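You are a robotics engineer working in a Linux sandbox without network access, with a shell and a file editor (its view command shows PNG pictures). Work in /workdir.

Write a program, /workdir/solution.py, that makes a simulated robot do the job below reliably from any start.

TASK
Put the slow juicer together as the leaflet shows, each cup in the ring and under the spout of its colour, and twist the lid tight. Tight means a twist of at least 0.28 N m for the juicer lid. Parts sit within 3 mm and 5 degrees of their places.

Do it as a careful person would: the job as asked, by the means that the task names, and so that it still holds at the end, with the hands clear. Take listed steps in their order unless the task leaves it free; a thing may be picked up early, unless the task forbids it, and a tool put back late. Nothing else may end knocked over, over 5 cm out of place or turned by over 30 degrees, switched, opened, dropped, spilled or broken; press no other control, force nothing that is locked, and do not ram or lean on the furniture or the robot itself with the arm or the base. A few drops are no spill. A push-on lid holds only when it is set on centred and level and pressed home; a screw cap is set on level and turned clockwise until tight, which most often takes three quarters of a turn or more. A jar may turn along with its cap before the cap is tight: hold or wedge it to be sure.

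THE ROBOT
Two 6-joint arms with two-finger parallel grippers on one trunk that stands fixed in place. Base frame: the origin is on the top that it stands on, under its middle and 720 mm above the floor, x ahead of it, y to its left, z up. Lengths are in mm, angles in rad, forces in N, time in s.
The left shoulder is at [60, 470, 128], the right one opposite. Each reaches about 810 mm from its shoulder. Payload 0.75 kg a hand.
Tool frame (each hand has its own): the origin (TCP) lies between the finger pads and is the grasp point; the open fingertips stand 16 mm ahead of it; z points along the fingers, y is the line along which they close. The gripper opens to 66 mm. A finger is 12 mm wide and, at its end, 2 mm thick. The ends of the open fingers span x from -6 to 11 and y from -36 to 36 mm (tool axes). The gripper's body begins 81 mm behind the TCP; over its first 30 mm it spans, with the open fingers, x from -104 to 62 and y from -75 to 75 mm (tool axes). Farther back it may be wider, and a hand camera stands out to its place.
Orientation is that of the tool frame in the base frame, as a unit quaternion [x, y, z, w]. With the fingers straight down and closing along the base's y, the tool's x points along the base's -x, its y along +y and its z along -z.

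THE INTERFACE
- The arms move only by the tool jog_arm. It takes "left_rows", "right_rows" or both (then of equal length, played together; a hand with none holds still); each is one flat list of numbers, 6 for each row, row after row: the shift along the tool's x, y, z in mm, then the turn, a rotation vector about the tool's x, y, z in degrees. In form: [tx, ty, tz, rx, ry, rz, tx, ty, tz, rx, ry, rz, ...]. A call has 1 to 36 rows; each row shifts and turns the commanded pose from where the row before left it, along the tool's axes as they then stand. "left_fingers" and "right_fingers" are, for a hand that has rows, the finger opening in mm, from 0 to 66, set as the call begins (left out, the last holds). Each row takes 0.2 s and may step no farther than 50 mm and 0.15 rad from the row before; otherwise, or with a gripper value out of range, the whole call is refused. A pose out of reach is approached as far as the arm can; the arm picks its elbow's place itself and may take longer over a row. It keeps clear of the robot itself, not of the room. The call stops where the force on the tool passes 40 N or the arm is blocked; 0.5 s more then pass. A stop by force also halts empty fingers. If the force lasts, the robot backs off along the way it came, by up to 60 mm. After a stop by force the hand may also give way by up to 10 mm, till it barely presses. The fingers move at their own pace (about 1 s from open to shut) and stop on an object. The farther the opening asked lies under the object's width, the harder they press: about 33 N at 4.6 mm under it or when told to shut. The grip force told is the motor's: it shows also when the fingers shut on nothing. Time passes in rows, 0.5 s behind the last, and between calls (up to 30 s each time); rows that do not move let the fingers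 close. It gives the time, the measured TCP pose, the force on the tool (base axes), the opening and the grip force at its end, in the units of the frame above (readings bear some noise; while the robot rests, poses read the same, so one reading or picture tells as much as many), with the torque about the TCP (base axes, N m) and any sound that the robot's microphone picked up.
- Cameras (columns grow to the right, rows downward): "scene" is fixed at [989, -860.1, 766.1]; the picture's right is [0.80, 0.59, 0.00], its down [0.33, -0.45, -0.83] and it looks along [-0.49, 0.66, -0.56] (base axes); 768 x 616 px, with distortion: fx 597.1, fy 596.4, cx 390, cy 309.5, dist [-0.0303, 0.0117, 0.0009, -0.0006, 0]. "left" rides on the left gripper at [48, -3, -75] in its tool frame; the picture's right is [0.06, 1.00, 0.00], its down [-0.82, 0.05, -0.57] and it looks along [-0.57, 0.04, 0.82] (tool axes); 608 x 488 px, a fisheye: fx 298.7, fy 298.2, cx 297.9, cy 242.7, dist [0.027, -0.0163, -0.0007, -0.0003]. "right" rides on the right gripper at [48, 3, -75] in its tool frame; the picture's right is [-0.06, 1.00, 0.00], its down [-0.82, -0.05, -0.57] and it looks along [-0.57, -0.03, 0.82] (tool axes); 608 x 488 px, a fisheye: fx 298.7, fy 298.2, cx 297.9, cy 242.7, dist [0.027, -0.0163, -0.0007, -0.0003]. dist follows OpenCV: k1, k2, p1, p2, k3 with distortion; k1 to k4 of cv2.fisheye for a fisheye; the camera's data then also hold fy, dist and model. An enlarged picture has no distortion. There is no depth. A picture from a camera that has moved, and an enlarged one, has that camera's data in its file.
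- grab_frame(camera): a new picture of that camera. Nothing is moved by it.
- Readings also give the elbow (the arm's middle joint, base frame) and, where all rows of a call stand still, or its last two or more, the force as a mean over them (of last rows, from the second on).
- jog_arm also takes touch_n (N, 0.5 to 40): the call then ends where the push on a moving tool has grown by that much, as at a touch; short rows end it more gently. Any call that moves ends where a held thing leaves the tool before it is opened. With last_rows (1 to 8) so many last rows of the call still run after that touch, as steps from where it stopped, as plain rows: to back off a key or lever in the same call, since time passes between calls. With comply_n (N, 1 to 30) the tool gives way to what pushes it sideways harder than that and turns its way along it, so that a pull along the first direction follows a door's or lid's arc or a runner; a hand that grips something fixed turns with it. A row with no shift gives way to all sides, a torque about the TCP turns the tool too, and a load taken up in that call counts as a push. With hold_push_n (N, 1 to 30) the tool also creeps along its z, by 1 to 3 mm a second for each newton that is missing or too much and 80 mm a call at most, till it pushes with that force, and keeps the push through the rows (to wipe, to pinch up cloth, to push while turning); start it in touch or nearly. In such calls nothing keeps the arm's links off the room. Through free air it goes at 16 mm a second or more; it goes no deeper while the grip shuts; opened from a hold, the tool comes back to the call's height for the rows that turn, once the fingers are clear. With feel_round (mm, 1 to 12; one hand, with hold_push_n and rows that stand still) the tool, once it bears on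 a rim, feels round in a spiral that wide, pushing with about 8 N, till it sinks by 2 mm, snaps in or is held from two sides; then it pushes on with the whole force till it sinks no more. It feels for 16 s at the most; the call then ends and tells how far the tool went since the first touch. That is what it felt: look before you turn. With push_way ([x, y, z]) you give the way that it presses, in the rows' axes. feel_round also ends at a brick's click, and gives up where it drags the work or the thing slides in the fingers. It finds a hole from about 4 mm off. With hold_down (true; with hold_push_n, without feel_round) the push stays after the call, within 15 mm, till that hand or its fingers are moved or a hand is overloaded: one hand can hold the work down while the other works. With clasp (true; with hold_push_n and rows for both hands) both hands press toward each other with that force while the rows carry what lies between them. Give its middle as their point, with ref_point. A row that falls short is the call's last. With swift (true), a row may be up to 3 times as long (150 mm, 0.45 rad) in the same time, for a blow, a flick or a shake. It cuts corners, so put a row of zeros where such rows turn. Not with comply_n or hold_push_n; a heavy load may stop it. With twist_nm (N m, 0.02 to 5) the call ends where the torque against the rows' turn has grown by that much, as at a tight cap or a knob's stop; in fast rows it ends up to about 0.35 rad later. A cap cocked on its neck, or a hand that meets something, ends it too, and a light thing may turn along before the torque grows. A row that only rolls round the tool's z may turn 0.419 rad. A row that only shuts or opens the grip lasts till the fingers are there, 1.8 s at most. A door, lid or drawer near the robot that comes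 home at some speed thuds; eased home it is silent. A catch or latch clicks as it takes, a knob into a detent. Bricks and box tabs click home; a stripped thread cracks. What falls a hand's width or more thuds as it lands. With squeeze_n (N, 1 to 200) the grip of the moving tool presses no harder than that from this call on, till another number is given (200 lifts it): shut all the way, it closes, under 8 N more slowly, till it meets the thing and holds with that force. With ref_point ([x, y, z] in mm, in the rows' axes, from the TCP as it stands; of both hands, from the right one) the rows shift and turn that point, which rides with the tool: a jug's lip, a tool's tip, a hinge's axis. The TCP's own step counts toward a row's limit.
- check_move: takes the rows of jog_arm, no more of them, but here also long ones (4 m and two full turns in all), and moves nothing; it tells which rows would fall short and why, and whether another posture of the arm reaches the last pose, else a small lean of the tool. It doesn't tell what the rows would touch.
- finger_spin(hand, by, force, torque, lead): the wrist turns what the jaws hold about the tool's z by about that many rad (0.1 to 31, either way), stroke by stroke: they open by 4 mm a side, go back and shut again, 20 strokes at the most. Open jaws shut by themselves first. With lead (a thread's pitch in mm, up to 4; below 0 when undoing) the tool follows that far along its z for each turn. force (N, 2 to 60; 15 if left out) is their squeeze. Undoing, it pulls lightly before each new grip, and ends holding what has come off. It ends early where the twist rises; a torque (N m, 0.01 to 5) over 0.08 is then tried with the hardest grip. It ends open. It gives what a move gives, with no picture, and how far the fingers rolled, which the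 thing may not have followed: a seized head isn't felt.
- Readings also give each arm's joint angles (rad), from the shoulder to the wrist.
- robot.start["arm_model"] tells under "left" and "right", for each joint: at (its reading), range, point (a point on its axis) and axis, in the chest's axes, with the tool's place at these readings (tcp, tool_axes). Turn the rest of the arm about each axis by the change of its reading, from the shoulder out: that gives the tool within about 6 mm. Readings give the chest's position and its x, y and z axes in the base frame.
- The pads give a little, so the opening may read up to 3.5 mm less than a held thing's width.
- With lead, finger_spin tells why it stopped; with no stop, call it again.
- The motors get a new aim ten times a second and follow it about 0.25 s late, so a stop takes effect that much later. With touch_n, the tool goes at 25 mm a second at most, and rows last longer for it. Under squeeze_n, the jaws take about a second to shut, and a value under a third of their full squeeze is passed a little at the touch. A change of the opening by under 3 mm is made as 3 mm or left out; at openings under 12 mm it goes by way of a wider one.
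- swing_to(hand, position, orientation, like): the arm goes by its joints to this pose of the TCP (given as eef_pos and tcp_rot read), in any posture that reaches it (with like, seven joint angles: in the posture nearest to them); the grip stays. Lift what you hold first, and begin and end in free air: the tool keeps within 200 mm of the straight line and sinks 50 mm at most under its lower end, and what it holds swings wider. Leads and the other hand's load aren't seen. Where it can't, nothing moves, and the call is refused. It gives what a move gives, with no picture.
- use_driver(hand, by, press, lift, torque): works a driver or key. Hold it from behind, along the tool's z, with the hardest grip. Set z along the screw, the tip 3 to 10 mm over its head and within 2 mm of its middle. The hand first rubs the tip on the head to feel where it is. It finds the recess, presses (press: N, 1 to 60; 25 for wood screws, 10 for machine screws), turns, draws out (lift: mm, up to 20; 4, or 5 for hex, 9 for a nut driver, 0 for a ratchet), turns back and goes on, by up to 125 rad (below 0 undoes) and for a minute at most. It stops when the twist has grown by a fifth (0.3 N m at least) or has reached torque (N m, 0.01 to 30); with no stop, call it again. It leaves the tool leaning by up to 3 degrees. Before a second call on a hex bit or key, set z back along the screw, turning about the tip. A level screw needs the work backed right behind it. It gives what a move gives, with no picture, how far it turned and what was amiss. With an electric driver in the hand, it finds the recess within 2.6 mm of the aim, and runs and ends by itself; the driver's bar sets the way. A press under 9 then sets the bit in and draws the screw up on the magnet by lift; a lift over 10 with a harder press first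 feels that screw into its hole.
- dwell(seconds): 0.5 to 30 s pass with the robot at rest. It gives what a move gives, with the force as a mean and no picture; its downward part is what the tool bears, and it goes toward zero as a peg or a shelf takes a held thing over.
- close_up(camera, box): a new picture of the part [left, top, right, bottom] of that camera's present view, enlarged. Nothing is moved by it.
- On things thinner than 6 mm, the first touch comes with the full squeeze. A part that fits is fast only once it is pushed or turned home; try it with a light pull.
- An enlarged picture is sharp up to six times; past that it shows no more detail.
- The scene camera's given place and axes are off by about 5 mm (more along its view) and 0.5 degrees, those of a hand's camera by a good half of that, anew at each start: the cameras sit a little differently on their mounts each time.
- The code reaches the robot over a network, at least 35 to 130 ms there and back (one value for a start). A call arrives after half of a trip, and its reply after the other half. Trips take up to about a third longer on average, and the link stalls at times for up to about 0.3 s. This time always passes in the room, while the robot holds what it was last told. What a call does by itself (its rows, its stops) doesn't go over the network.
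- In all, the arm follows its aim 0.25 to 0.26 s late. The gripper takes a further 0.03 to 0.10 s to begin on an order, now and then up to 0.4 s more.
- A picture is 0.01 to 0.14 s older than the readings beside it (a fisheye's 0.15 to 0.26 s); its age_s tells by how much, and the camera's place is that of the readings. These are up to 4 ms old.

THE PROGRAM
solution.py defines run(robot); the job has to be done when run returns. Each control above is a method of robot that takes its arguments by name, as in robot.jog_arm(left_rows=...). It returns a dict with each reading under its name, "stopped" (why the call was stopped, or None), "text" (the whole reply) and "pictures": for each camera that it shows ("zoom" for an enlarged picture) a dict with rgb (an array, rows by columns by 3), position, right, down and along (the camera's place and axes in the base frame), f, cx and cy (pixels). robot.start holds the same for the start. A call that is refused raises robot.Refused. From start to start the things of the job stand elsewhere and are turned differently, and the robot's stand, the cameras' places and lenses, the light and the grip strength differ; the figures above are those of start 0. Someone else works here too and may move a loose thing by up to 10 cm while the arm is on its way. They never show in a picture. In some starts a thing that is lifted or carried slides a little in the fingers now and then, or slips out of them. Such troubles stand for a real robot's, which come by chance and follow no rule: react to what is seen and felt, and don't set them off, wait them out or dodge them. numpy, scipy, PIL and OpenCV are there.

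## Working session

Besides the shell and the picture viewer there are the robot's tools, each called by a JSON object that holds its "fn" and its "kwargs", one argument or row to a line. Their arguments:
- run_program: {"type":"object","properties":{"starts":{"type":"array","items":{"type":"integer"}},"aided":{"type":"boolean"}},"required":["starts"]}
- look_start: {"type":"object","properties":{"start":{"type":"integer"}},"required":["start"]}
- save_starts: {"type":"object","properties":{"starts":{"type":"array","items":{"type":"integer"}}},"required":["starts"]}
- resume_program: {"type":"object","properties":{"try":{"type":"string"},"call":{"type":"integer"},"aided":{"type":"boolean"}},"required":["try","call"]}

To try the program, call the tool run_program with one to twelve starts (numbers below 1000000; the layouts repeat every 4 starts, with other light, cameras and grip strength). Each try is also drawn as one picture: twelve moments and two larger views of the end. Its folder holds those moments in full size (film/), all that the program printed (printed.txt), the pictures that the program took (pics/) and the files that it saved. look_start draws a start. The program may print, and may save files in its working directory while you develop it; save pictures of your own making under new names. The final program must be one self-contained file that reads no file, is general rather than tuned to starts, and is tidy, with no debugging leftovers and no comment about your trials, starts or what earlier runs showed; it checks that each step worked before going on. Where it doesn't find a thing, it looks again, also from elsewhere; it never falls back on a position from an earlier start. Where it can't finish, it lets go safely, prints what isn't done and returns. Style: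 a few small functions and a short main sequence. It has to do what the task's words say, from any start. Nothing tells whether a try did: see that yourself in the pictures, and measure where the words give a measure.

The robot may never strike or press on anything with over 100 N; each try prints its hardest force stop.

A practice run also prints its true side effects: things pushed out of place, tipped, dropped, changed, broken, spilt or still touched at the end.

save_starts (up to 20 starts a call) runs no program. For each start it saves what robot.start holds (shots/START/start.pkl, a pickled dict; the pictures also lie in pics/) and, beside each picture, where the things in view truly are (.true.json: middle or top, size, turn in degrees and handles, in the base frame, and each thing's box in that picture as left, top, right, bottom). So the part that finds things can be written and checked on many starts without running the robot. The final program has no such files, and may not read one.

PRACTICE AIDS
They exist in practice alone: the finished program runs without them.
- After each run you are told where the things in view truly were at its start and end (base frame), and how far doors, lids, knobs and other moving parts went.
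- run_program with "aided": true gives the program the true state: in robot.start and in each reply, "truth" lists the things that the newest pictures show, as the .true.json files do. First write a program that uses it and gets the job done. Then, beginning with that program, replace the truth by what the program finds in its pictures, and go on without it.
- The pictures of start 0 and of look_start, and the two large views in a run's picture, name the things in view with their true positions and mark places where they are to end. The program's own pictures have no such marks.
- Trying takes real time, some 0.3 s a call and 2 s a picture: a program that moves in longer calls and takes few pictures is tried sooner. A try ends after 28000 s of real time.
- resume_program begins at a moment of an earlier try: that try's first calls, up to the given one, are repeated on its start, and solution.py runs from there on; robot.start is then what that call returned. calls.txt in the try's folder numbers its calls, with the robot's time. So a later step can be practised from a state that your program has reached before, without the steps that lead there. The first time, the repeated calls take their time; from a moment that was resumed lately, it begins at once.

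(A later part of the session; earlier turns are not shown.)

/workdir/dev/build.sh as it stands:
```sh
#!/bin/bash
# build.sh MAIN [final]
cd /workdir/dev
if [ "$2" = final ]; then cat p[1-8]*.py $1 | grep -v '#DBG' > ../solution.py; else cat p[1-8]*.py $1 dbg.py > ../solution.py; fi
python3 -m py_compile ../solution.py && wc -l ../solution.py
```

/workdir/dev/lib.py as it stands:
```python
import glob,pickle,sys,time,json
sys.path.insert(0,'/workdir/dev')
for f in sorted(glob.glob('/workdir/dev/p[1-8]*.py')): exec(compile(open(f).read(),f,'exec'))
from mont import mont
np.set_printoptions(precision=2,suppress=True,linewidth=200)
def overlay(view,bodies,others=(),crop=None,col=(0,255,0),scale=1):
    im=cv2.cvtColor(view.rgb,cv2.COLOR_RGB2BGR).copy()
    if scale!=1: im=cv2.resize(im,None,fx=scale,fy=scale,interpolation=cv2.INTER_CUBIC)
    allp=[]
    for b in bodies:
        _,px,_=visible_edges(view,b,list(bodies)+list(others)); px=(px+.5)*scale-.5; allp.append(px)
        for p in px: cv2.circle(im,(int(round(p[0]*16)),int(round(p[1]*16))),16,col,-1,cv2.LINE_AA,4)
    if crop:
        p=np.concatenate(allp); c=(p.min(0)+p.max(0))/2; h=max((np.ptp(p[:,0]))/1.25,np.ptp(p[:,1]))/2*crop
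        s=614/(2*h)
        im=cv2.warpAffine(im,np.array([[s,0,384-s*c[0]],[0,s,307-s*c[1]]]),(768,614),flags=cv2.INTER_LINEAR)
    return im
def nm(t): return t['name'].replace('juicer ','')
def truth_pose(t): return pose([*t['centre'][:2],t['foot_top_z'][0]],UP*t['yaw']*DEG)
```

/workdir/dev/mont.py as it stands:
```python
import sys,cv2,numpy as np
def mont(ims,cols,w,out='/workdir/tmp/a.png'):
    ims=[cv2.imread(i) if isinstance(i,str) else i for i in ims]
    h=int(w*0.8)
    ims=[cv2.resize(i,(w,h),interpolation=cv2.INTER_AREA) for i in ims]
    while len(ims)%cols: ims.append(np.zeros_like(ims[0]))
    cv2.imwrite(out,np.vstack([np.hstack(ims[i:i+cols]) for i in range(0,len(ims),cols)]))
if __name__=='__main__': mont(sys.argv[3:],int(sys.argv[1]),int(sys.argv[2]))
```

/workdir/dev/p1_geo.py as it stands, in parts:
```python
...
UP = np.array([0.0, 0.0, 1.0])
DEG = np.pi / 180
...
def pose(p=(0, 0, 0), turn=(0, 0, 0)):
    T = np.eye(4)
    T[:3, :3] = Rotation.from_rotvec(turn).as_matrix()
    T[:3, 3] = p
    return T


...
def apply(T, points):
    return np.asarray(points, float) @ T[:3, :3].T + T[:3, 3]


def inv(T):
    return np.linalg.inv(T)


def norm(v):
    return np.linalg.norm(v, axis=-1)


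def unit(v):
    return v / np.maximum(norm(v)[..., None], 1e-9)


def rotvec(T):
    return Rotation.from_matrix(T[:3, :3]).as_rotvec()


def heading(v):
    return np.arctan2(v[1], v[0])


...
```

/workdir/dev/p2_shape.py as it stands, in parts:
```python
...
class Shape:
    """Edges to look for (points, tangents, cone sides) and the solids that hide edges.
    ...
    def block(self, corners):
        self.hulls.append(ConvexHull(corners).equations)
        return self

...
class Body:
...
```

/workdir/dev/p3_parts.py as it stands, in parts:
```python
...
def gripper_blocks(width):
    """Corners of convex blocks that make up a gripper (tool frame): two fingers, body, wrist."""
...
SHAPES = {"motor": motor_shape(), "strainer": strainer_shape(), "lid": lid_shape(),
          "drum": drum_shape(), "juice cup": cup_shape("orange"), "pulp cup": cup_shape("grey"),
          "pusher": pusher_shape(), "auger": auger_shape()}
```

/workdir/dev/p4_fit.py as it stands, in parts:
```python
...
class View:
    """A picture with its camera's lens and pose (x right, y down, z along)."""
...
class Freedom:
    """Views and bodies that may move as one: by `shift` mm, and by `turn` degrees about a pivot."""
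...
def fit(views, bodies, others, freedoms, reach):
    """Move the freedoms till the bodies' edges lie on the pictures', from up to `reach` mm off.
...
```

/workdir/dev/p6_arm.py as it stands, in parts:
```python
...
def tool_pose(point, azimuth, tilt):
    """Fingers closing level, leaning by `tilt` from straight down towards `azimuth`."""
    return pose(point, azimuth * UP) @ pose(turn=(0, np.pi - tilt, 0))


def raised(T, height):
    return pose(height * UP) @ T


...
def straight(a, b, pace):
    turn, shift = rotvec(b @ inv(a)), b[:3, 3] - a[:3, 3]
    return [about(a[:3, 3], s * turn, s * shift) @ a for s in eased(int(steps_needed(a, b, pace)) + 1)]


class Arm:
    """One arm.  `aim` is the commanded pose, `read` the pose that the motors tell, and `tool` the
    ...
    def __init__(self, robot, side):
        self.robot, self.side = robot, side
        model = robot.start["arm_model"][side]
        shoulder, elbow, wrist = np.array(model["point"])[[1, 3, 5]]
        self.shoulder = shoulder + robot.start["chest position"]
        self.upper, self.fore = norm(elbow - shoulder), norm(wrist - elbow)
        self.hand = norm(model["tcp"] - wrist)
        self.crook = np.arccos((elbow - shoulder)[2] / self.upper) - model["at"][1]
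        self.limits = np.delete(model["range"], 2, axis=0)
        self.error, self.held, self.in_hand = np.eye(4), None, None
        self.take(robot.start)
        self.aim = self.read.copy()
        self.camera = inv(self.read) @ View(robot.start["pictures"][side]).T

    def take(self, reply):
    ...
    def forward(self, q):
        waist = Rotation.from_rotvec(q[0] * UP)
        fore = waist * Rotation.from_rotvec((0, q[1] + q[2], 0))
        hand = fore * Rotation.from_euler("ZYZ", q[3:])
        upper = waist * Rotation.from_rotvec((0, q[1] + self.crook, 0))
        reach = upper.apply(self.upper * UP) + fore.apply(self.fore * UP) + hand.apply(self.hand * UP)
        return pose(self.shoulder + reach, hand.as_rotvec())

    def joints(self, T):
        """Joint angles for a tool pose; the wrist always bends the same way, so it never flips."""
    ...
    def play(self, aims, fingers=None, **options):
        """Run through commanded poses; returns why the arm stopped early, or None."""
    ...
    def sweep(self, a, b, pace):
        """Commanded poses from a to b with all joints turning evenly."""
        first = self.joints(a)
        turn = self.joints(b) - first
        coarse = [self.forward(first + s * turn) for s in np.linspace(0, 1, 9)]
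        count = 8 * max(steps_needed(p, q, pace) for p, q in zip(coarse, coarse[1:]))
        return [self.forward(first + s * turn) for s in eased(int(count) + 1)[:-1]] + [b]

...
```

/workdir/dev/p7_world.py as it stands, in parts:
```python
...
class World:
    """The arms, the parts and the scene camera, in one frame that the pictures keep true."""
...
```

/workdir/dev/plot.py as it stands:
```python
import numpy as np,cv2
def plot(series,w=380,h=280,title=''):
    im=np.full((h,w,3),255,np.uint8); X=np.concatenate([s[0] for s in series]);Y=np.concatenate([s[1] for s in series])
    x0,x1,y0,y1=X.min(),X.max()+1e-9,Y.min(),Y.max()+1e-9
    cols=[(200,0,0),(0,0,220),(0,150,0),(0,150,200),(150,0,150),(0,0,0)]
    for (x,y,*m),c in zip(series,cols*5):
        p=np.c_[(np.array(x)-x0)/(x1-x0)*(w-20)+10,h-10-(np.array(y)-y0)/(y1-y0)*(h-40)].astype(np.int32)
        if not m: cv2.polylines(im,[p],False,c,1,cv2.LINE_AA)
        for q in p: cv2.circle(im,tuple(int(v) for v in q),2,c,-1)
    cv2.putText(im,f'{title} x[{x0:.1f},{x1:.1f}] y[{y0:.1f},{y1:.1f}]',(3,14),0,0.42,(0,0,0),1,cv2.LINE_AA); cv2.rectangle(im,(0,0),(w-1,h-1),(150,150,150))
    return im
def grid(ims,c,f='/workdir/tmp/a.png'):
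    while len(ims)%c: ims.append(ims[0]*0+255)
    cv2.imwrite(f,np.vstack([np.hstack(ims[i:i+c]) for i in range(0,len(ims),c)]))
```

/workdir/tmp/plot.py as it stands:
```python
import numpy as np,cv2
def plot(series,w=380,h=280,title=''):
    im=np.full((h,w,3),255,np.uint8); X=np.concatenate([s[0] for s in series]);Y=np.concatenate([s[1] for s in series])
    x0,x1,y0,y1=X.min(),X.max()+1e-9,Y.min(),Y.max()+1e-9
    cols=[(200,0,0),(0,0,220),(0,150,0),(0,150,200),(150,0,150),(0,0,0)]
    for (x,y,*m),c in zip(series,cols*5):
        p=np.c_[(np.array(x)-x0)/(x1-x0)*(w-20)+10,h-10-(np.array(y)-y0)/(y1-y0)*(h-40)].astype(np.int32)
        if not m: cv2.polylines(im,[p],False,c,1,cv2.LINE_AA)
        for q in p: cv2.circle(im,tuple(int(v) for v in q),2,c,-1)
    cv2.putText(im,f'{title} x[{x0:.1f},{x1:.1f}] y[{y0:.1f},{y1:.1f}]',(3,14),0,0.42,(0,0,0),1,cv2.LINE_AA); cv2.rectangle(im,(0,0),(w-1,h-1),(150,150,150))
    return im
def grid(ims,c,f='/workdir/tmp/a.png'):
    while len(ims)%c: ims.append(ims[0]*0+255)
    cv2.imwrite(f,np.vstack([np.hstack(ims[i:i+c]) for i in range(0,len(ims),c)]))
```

View /workdir/tmp/a.png

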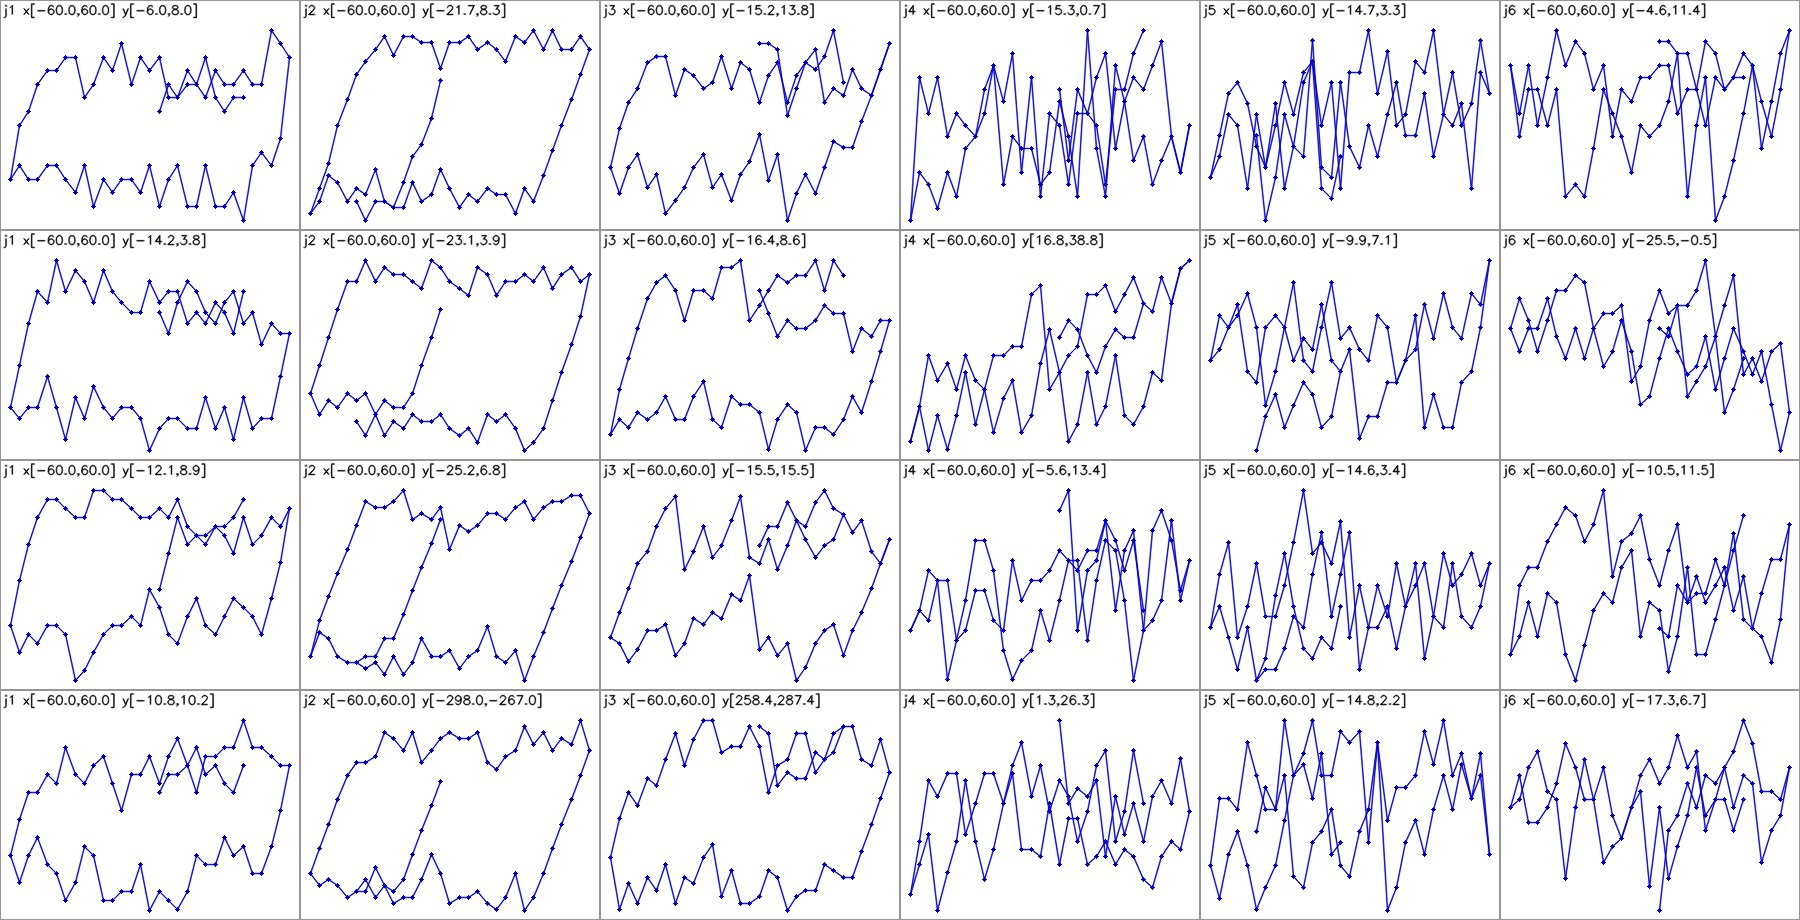

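```bash
cd /workdir; python3 - <<'E'
s=open('dev/p6_arm.py').read()
s=s.replace('''        self.crook = np.arccos((elbow - shoulder)[2] / self.upper) - model["at"][1]
''','''        ahead = (elbow - shoulder)[:2] @ unit((wrist - shoulder)[:2])
        self.crook = np.arctan2(ahead, (elbow - shoulder)[2]) - model["at"][1]
''')
open('dev/p6_arm.py','w').write(s)
E
cat > tmp/j.py <<'E'
exec(open('/workdir/dev/lib.py').read())
from plot import *
np.set_printoptions(precision=1)
for s in (4,5):
  data,parts,cams,sceneT=pickle.load(open(f'runs/009_start{s}/data.pkl','rb'))
  bodies=[Body(SHAPES[n],T,n) for n,T in parts.items()]
  for side in ('left','right'):
    D=[d for d in data if d[1]==side and d[2] is not None]; err=np.eye(4); rows=[]
    for i,(tag,_,p,read,aim,*_) in enumerate(D):
        cam=cams[side=='right']
        v=View(p); v.T=read@err@cam
        g=Shape(); [g.block(c) for c in gripper_blocks(66)[:2]]
        hand=Body(g,read@err)
        f=Freedom([v,hand],apply(read,[0,0,-100]),4,3)
        m=fit([v],bodies,[hand],[f],40 if i==0 else 8)
        err=inv(read)@hand.T
        rows.append((tag,*(hand.T-read)[:3,3],*rotvec(hand.T@inv(read))*1e3,*(hand.T-aim)[:3,3],*rotvec(hand.T@inv(aim))*1e3))
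        if i==0: cv2.imwrite(f'tmp/h{s}{side}.png',overlay(v,bodies,[hand]))
    A=np.array([r[1:] for r in rows]); tags=np.array([r[0] for r in rows])
    print(s,side,'true-read (mm, mrad)')
    print('  tri',A[tags=='tri'][:,:3].T,sep='\n')
    for t in ('dither','slow'): print(' ',t,'true-read mean',A[tags==t][:,:6].mean(0),'sd',A[tags==t][:,:6].std(0),' true-aim sd',A[tags==t][:,6:].std(0))
E
python3 tmp/j.py 2>&1 | grep -v Warn; python3 dev/mont.py 4 450 tmp/h4left.png tmp/h4right.png tmp/h5left.png tmp/h5right.png
```

```text
4 left true-read (mm, mrad)
  tri
[[-5.8 -5.9 -5.5 -5.  -5.2 -5.1 -4.1 -5.  -5.6 -4.9 -5.4 -6.3]
 [-4.2 -4.1 -3.6 -3.1 -2.9 -3.1 -2.5 -3.4 -4.3 -3.8 -4.2 -4.6]
 [ 0.7  0.5  0.6  0.4  0.5  0.5  0.3 -0.4 -0.4 -0.1  0.8  0.8]]
  dither true-read mean [ -5.3  -3.8   0.5   6.8 -19.8   4.6] sd [0.3 0.1 0.1 1.1 1.3 0.9]  true-aim sd [0.6 0.5 0.5 3.1 4.  1.8]
  slow true-read mean [ -5.5  -4.    0.2   4.7 -18.2   3.4] sd [0.2 0.2 0.3 2.  1.9 1.7]  true-aim sd [0.5 0.3 0.4 2.7 3.  1.5]
4 right true-read (mm, mrad)
  tri
[[ -3.   -2.7  -2.4  -3.1  -3.   -3.5  -3.3  -3.4  -2.9  -2.8  -2.7  -2.9]
 [ -9.8 -10.1  -9.8  -9.4  -9.5  -9.5  -8.8  -9.2  -9.6  -9.4  -9.9  -9.9]
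 [  2.7   2.4   2.6   2.9   2.9   3.4   2.7   2.6   2.4   2.6   2.7   2.8]]
  dither true-read mean [ -2.9  -9.5   2.6  70.9  48.7 -53.5] sd [0.2 0.1 0.1 1.  0.7 1. ]  true-aim sd [0.4 0.9 0.4 1.9 1.9 2.4]
  slow true-read mean [ -2.7  -9.7   2.7  70.1  47.5 -53.6] sd [0.2 0.2 0.1 1.4 1.  0.6]  true-aim sd [0.3 0.3 0.1 2.3 1.6 2.6]
5 left true-read (mm, mrad)
  tri
[[10.3 10.   9.4 10.9 10.6 11.5 11.6 10.4  9.1 11.1 11.1  9.5]
 [ 2.7  0.6  0.8  2.2  2.9  3.5  3.6  4.4  3.7  2.6  2.8  0.3]
 [ 0.4  1.1  1.3  1.3  0.6  0.4 -0.1  0.5  0.7 -0.4 -0.3  1.1]]
  dither true-read mean [ 11.    2.9  -0.1   8.2 -16.6 -34.6] sd [0.3 0.2 0.2 0.9 1.6 0.9]  true-aim sd [0.7 0.5 1.7 2.8 2.9 1.2]
  slow true-read mean [ 11.1   2.8  -0.2   7.  -15.5 -35.6] sd [0.3 0.2 0.2 1.4 1.3 1.2]  true-aim sd [0.6 0.7 0.5 2.5 1.8 1.8]
5 right true-read (mm, mrad)
  tri
[[ 9.4  9.8 10.   9.8  9.6  9.6  9.3  9.6  9.2  9.6  9.8  9.7]
 [ 1.8  1.6  1.9  2.   2.3  2.3  2.2  2.   2.1  2.   1.9  1.7]
 [-3.  -3.3 -3.3 -3.1 -3.  -3.2 -3.2 -3.1 -3.3 -3.  -3.1 -3.4]]
  dither true-read mean [  9.6   2.   -3.1 -13.3   7.2  21.7] sd [0.1 0.1 0.1 0.5 0.5 0.5]  true-aim sd [0.4 0.8 0.6 2.6 0.6 2.4]
  slow true-read mean [  9.5   1.8  -3.1 -13.4   6.7  22.4] sd [0.2 0.2 0.1 1.5 0.7 1.7]  true-aim sd [0.3 0.4 0.5 2.3 1.7 1.4]
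```

View /workdir/tmp/a.png

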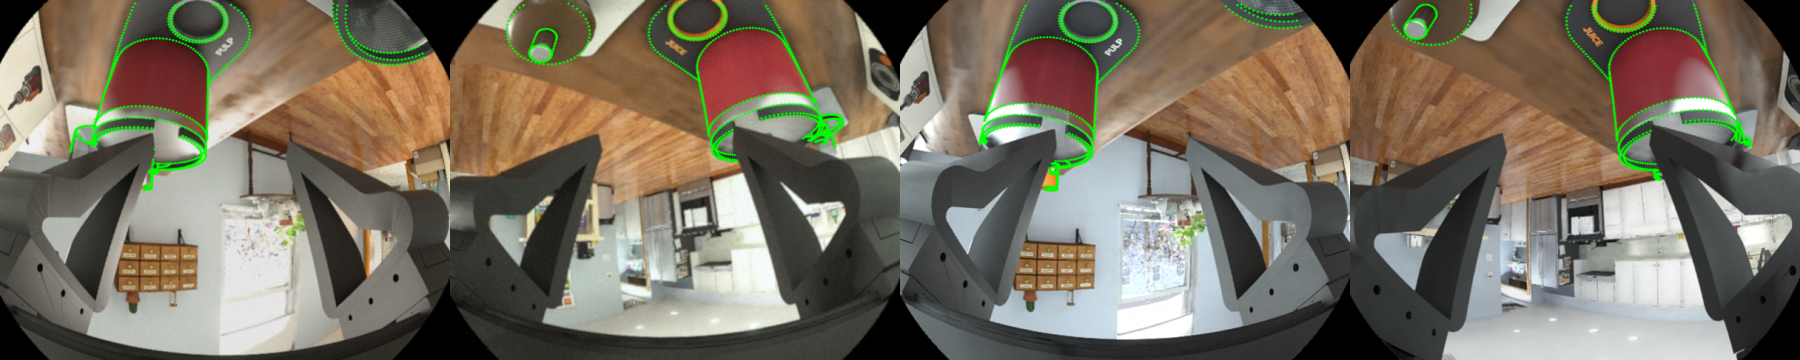

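```bash
cd /workdir; cat > tmp/j.py <<'E'
exec(open('/workdir/dev/lib.py').read())
np.set_printoptions(precision=0,linewidth=250)
s=4;side='right'
rec=pickle.load(open(f'runs/009_start{s}/rec.pkl','rb'))
J=np.array([np.delete(o[side+'_joint angles'],2) for k,a,o in rec if k=='jog_arm' and len(a.get(side+'_rows',[]))==6])
print(np.rint(np.diff(J,axis=0)*1e3).astype(int).T[:,14:64])
data=pickle.load(open(f'runs/009_start{s}/data.pkl','rb'))[0]
T=[d for d in data if d[1]==side and d[0]=='tri']
np.set_printoptions(precision=1,linewidth=250)
print(np.array([(d[3]-d[4])[:3,3] for d in T]).T[:,22:44])
print(np.array([rotvec(inv(d[4])@d[3])*1e3 for d in T]).T[:,22:44])
E
python3 tmp/j.py
```

```text
[[  0   0  -4  -3  -7   0  -7  -2  -7  -1  -4  -5  -4  -3  -2  -7  -5  -4  -3  -5  -6  -1  -6   0  -7  -7  -1  -4  -3  -5   0   0   1   5   0   7   2   5   6   1   6   5   5   4   1   6   3   4   7   3]
 [  0   0   0   0   4   1   7   2   5   4   5   5   0   5   6   5   5   0   5   7   2   4   3   5   2   7   2   3   6   3   2   0   0   0   0  -2  -3  -7  -6  -3  -5   0  -6  -3  -5  -6  -3  -4  -5  -2]
 [  0   0   0  -6  -1  -2  -5  -4  -1  -9  -5  -2   0  -9  -5  -4  -5   0  -5  -9  -2  -1  -4  -7  -2  -3  -5  -2  -5  -2  -2   0   0   0   2   3   6   8   0   4   5   0   4   3  12   2   2   2   5   3]
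 [ -3   0   5  -5   0  -2  -5 -11   2  -2 -10   2  -2 -12  -9   0   2  -2 -10  -2   0  -9   0 -10   1   0  -8   0  -9   0   0  -2   7   2   7   0   7   5   0   4   3   4  -2   3  16   2   2   3  -2   4]
 [  0   5   2  10   5  -1   3   5   0  11   5   0   0   9   3   6   5   0   5   9   2   3   0   7   0   7   5   0   5   0   2   0  -3   0  -4  -7  -1 -14   0  -2  -4  -1  -4  -2 -12  -2   0  -3  -7  -5]
 [  1 -10 -11  -1  -7  -7   0   0 -11   0  -3  -7  -7   0   1  -3 -11  -8   0  -2  -9   0  -8   0  -7  -9   0  -4  -1  -7   0   7   8   0   0   4   2   5  10   2   4   3  14   2  -2   0   7   3  16   2]]
[[-5.2 -4.7 -5.2 -4.8 -4.7 -5.2 -4.9 -4.9 -4.4 -4.  -4.7 -4.5 -4.4 -4.2 -4.7 -4.6 -4.2 -4.2 -3.9 -4.5 -4.3 -4.2]
 [ 0.5  0.1  1.1  0.9  0.6  1.   1.1  1.1  0.6  0.8  1.   0.5  1.   0.7  0.7  0.6  1.5  0.7  0.   0.6  1.2  0.8]
 [-5.8 -6.2 -5.5 -5.6 -6.1 -5.9 -5.2 -5.6 -5.8 -5.8 -5.1 -5.6 -5.  -4.8 -5.1 -5.7 -4.8 -4.4 -5.5 -4.5 -5.3 -4.8]]
[[  2.7   1.8  -3.8  -0.1  -0.    0.2   1.6   2.3   0.5  -2.3  -1.3   1.2  -1.9  -2.5  -0.2   0.1   1.9   2.9  -0.7   0.9  -1.2   0.7]
 [ 20.   16.6  17.7  21.1  20.1  15.6  18.5  20.8  19.5  20.4  15.5  18.6  20.   16.3  18.7  17.5  18.1  14.4  15.9  18.   15.3  17.9]
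 [ -9.9  -8.1  -6.4  -8.2  -6.8 -10.2 -13.2 -13.   -4.3  -8.6 -10.4 -10.9  -8.5  -7.   -8.4  -7.3 -13.2  -7.5  -7.  -11.1  -6.3  -9.5]]
```

```bash
cd /workdir; cat > tmp/j.py <<'E'
exec(open('/workdir/dev/lib.py').read())
np.set_printoptions(precision=1,linewidth=250)
out=pickle.load(open('tmp/hand4.pkl','rb'))
class R: start=pickle.load(open(f'shots/4/start.pkl','rb'))
rec=pickle.load(open(f'runs/008_start4/rec.pkl','rb'))
for side in ('left','right'):
    arm=Arm(R,side)
    J={tuple(o[side+'_eef_pos']):np.delete(o[side+'_joint angles'],2)*([-1,1,1,-1,1,-1] if side=='left' else 1) for k,a,o in rec if k=='jog_arm'}
    D=[d for d in out if d[1]==side and not d[0].startswith(('arrive','down'))]
    def model(q,x):
        T0=arm.forward(q); reach=norm((T0[:3,3]-arm.shoulder)[:2])/500
        d=x[:6].copy(); d[1]+=x[6]*reach; d[2]+=x[7]*np.sin(q[1]+q[2])
        return pose(x[8:11],x[11:14])@arm.forward(q+d)@pose(x[14:17])
    sig=np.r_[.01,.01,.015,.05,.03,.05,.01,.01,5,5,2,.003,.003,.008,1,1,1]
    def diff(A,B): return np.r_[(A-B)[:3,3],rotvec(A@inv(B))/DEG*5]
    from scipy.optimize import least_squares
    def solve(DD): return least_squares(lambda u:np.r_[np.concatenate([diff(model(J[tuple(d[2][:3,3])],u*sig),d[4]) for d in DD])/1.0,u],np.zeros(len(sig))).x*sig
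    x=solve(D); print(side,x[:8]*1e3,x[8:11],x[11:14]*1e3,x[14:])
    for i,d in enumerate(D):
        q=J[tuple(d[2][:3,3])]
        r=diff(model(q,x),d[4]); 
        p=diff(model(q,solve(D[:i])),d[4]) if i else r*0
        c=diff(d[2]@inv(D[i-1][2])@D[i-1][4],d[4]) if i else r*0
        print(f'{d[0]:16s} fit',r[:3],r[3:]/5,' pred',p[:3],p[3:]/5,' const',c[:3],c[3:]/5)
E
python3 tmp/j.py
```

```text
left [ -9.6  12.6   0.4  20.1 -14.6 -18.4  -8.5  -1.3] [-4.2  2.3  1. ] [ 3.5 -0.4 -0.7] [-0.3 -1.3  0.8]
park             fit [-0.4 -0.5  0.3] [ 0.1 -0.   0.4]  pred [-0. -0.  0.] [ 0. -0.  0.]  const [-0. -0.  0.] [ 0. -0.  0.]
pulp cup         fit [ 2.2 -0.8 -1.8] [ 0.1 -0.   0.1]  pred [ 5.4  2.1 -2.7] [ 0.4  0.2 -0. ]  const [ 5.1  3.7 -2.1] [0.1 0.1 0.9]
lid              fit [-3.1 -0.1 -1. ] [ 0.2 -0.5 -0.2]  pred [-4.5  2.4 -1.1] [ 0.1 -0.4 -0.4]  const [-4.4  3.5 -0.7] [ 1.  -0.5  0.8]
strainer         fit [ 1.4 -0.2  0.9] [-0.3 -0.  -0. ]  pred [2.9 0.7 3.2] [-0.5 -0.1 -0.2]  const [ 1.1 -2.2  3.3] [-1.2  0.7 -0.9]
pusher           fit [-2. -0.  1.] [-0.2  0.1 -0. ]  pred [-1.5  1.   1.6] [-0.2  0.1  0. ]  const [ 0.1  1.7 -2.6] [0.8 0.4 1.5]
motor270,55,30   fit [-0.8 -0.5 -0.6] [ 0.3 -0.3  0.1]  pred [ 0.9  0.4 -0.6] [ 0.5 -0.2  0.1]  const [ 3.2 -1.5 -2.4] [ 0.7  0.3 -0.5]
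motor270,55,-30  fit [0.9 0.6 1.7] [-0.5  0.1 -0.7]  pred [1.9 1.4 2.6] [-0.6  0.1 -0.9]  const [-0.6  6.5  6.1] [-1.9  0.7 -1.8]
motor330,65,0    fit [1.6 0.  2.8] [-0.2 -0.   0.2]  pred [2.3 0.1 2.3] [-0.1  0.   0.2]  const [ 5.3 -2.3 -2.7] [1.1 0.9 1.6]
motor230,45,0    fit [ 0.3  1.4 -3.5] [ 0.5  0.4 -0.1]  pred [ 0.3  1.5 -4.6] [ 0.7  0.5 -0.1]  const [-2.9  0.2 -4.7] [ 0.5  0.6 -0.6]
right [ -7.3 -12.6   2.8  67.3  16.3  27.4  -5.5  10.7] [ 3.1 -8.6 -4.1] [-5.1 -0.2 -2.2] [ 1.  -3.5 -0.7]
park             fit [-1.3 -3.3 -0. ] [-0.6  0.1  0.2]  pred [-0. -0. -0.] [-0.  0.  0.]  const [-0. -0. -0.] [-0.  0.  0.]
juice cup        fit [-1.  -2.4 -1.4] [ 1.2 -0.4  0.6]  pred [-0.7  2.  -3.6] [ 1.8 -0.4  0.4]  const [ 0.9  8.8 -5.2] [ 1.1 -0.4  4.3]
drum             fit [-0.6  1.9 -0.7] [-0.3 -0.   0.6]  pred [-1.   5.8  1.1] [-0.8 -0.4  0.1]  const [-1.6  1.7 -4.9] [-2.8  2.   0.5]
auger            fit [1.7 1.5 2. ] [ 0.6  1.9 -1.2]  pred [3.7 1.1 1.3] [-0.   2.5 -1.7]  const [-0.4  5.   7.8] [ 0.1 -1.2 -2.1]
motor270,55,30   fit [0.1 0.7 1.8] [-0.2 -0.8  1. ]  pred [1.8 1.4 3.1] [-0.4 -1.4  0.8]  const [ 2.8 -5.3 -1.9] [-0.7 -1.3  1.2]
motor270,55,-30  fit [ 6.  -0.3 -2.5] [-0.5  0.3 -1.2]  pred [ 8.6  0.4 -3.7] [-0.7  0.3 -1.5]  const [2.4 4.7 5.3] [ 0.3 -4.5 -2.6]
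motor330,65,0    fit [-1.   2.2  1.9] [-0.2 -0.  -0.2]  pred [-2.6  3.1  2.6] [-0.1 -0.2 -0.2]  const [-1.7  0.1  0.4] [-1.5  1.1  1.7]
motor230,45,0    fit [-4.   0.  -0.1] [ 0.3 -0.6  0.1]  pred [-4.9  0.1 -0.1] [ 0.4 -0.7  0.2]  const [-4.1 -4.2 -1.9] [ 0.4 -0.5 -0.1]
```

```bash
cd /workdir
cat > dev/x3.py <<'E'
def run(robot):
    w=World(robot)
    arm=w.arms[0]; data=[]
    def snap(tag): data.append((tag,arm.read.copy(),arm.aim.copy(),arm.force,arm.torque,arm.joints(arm.read),arm.joints(arm.aim)))
    arm.play(arm.sweep(arm.aim,tool_pose(arm.shoulder+[250,0,200],0,10*DEG),30))
    p=np.array([470,-50,240.]); a=heading(p-arm.shoulder)
    G=tool_pose(p,a-10*DEG,50*DEG)
    arm.play(arm.sweep(arm.aim,raised(G,20),30)); arm.play(arm.sweep(arm.aim,G,20)); snap('G')
    tri=[*range(1,10),*range(10,-10,-1),*range(-10,11),*range(9,-1,-1)]
    for tag,d in (('z',[0,0,2]),('rad',[1.2*np.cos(a),1.2*np.sin(a),0]),('lat',[-1.2*np.sin(a),1.2*np.cos(a),0])):
        for k in tri: arm.play([pose(np.array(d)*k)@G]); snap(tag)
    q=arm.joints(G)
    for j in (1,2,4):
        for k in tri: arm.play([arm.forward(q+np.eye(6)[j]*k*0.004)]); snap(f'j{j+1}')
    for k in range(3):
        arm.play(straight(arm.aim,raised(G,20),10)+straight(raised(G,20),G,10)); snap('fast')
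        for i in range(3): arm.play([arm.aim]); snap('still')
        arm.take(robot.dwell(seconds=5)); snap('dwell')
    pickle.dump(data,open('data.pkl','wb'))
E
dev/build.sh x3.py
```

```text
788 ../solution.py
```

{"fn": "run_program", "kwargs": {
  "starts": [4]
}}

```text
start 4: the program ran to its end; ended at 325 s after 378 calls; force stops 0; side effects: none; picture: runs/010_start4/film.png
truly, at the start (base frame, mm): juicer motor middle [470.0, -50.0, 87.0], turned 89.0 degrees; juice cup middle [537.0, -410.0, 56.0], turned 90.0 degrees; pulp cup middle [548.0, 354.0, 56.0], turned 99.0 degrees; juicer drum middle [399.0, -340.0, 51.0], turned 90.0 degrees; juicer strainer middle [561.0, 214.0, 46.0], turned 99.0 degrees; juicer auger middle [537.0, -280.0, 51.0], turned 90.0 degrees; juicer pusher middle [416.0, 168.0, 50.0], turned 99.0 degrees; juicer lid middle [407.0, 308.0, 51.0], turned 99.0 degrees; grey draining board middle [477.0, 264.0, 4.0], turned 99.0 degrees; juicer leaflet middle [187.0, -25.0, 133.0], turned 95.0 degrees; white draining board middle [459.0, -340.0, 4.0], turned 90.0 degrees
truly, at the end (base frame, mm): juicer motor middle [470.0, -50.0, 87.0], turned 89.0 degrees; juice cup middle [537.0, -410.0, 56.0], turned 90.0 degrees; pulp cup middle [548.0, 354.0, 56.0], turned 99.0 degrees; juicer drum middle [399.0, -340.0, 51.0], turned 90.0 degrees; juicer strainer middle [561.0, 214.0, 46.0], turned 99.0 degrees; juicer auger middle [537.0, -280.0, 51.0], turned 90.0 degrees; juicer pusher middle [416.0, 168.0, 50.0], turned 99.0 degrees; juicer lid middle [407.0, 308.0, 51.0], turned 99.0 degrees; juicer leaflet middle [187.0, -25.0, 133.0], turned 95.0 degrees; white draining board middle [459.0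, -340.0, 4.0], turned 90.0 degrees; grey draining board middle [477.0, 264.0, 4.0], turned 99.0 degrees
```

```bash
cd /workdir; cat > tmp/j.py <<'E'
exec(open('/workdir/dev/lib.py').read())
from plot import *
np.set_printoptions(precision=1)
data=pickle.load(open(sorted(glob.glob('runs/010*/data.pkl'))[0],'rb'))
G=data[0][2]; q0=data[0][6]; a=np.arctan2(-520,410); B=pose(turn=a*UP)[:3,:3]
ims=[]
for tag in ('z','rad','lat','j2','j3','j5'):
    D=[d for d in data if d[0]==tag]; n=np.arange(len(D))
    L=np.array([(d[1]-d[2])[:3,3]@B for d in D]); Q=np.array([d[6]-d[5] for d in D])*1e3; M=np.array([d[5]-q0 for d in D])*1e3
    ims+=[plot([(n,L[:,k]) for k in range(3)],450,200,tag+' read-aim rad,lat,z'),plot([(n,Q[:,k]) for k in (1,2,4)],450,200,'lag 2,3,5'),plot([(n,M[:,k]) for k in (1,2,4)],450,200,'q 2,3,5'),plot([(n,Q[:,k]) for k in (0,3,5)],450,200,'lag 1,4,6')]
grid(ims,4)
for d in data[-15:]: print(d[0],(d[1]-d[2])[:3,3]@B,(d[6]-d[5])*1e3,d[3])
E
python3 tmp/j.py
```

```text
fast [ 1.5  1.4 -4.8] [  1.2 -16.7  21.9 -19.7 -20.   16.9] [ 3.3 -3.   2.6]
still [ 1.6  1.3 -5. ] [  1.4 -17.   21.8 -19.8 -19.5  16.9] [ 3.  -4.3  1.7]
still [ 1.6  1.3 -5.1] [  1.4 -17.   21.4 -19.7 -19.1  16.8] [ 3.4 -4.   2.1]
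still [ 1.5  1.2 -5.2] [  1.5 -16.6  20.4 -19.7 -18.5  16.8] [ 4.2 -3.8  2.1]
dwell [ 1.1  1.1 -5.7] [  1.7 -14.7  15.5 -19.3 -15.5  16.1] [ 1.6 -3.4  0.9]
fast [ 1.8  1.3 -5.2] [  1.5 -18.   22.9 -19.9 -19.5  17.1] [ 3.6 -3.9  2.7]
still [ 1.8  1.2 -5.4] [  1.2 -16.8  18.7 -17.2 -14.6  14.9] [ 2.8 -3.2  2.4]
still [ 1.8  1.1 -5.5] [  1.7 -18.   21.8 -20.  -18.5  17.1] [ 4.  -3.5  2.2]
still [ 1.8  1.1 -5.7] [  1.7 -17.9  21.  -19.8 -17.7  16.9] [ 2.9 -3.   2.2]
dwell [ 1.6  1.  -6.2] [  1.9 -16.7  17.2 -19.4 -15.2  16.3] [ 1.1 -3.   1.6]
fast [ 1.6  0.9 -5.8] [  1.3 -17.   18.9 -15.9 -16.9  12.9] [ 3.3 -4.4  1.5]
still [ 1.5  0.8 -5.9] [  1.4 -16.7  17.9 -15.9 -16.2  12.9] [ 2.9 -3.6  1.7]
still [ 1.5  0.8 -6. ] [  1.4 -16.6  17.5 -15.8 -15.9  12.7] [ 3.3 -3.9  2. ]
still [ 1.5  0.8 -6.1] [  1.4 -16.6  17.1 -15.7 -15.5  12.6] [ 3.2 -4.6  2. ]
dwell [ 1.5  0.9 -6.6] [  1.  -17.3  17.5 -14.7 -17.1  12. ] [ 1.7 -3.8  1.2]
```

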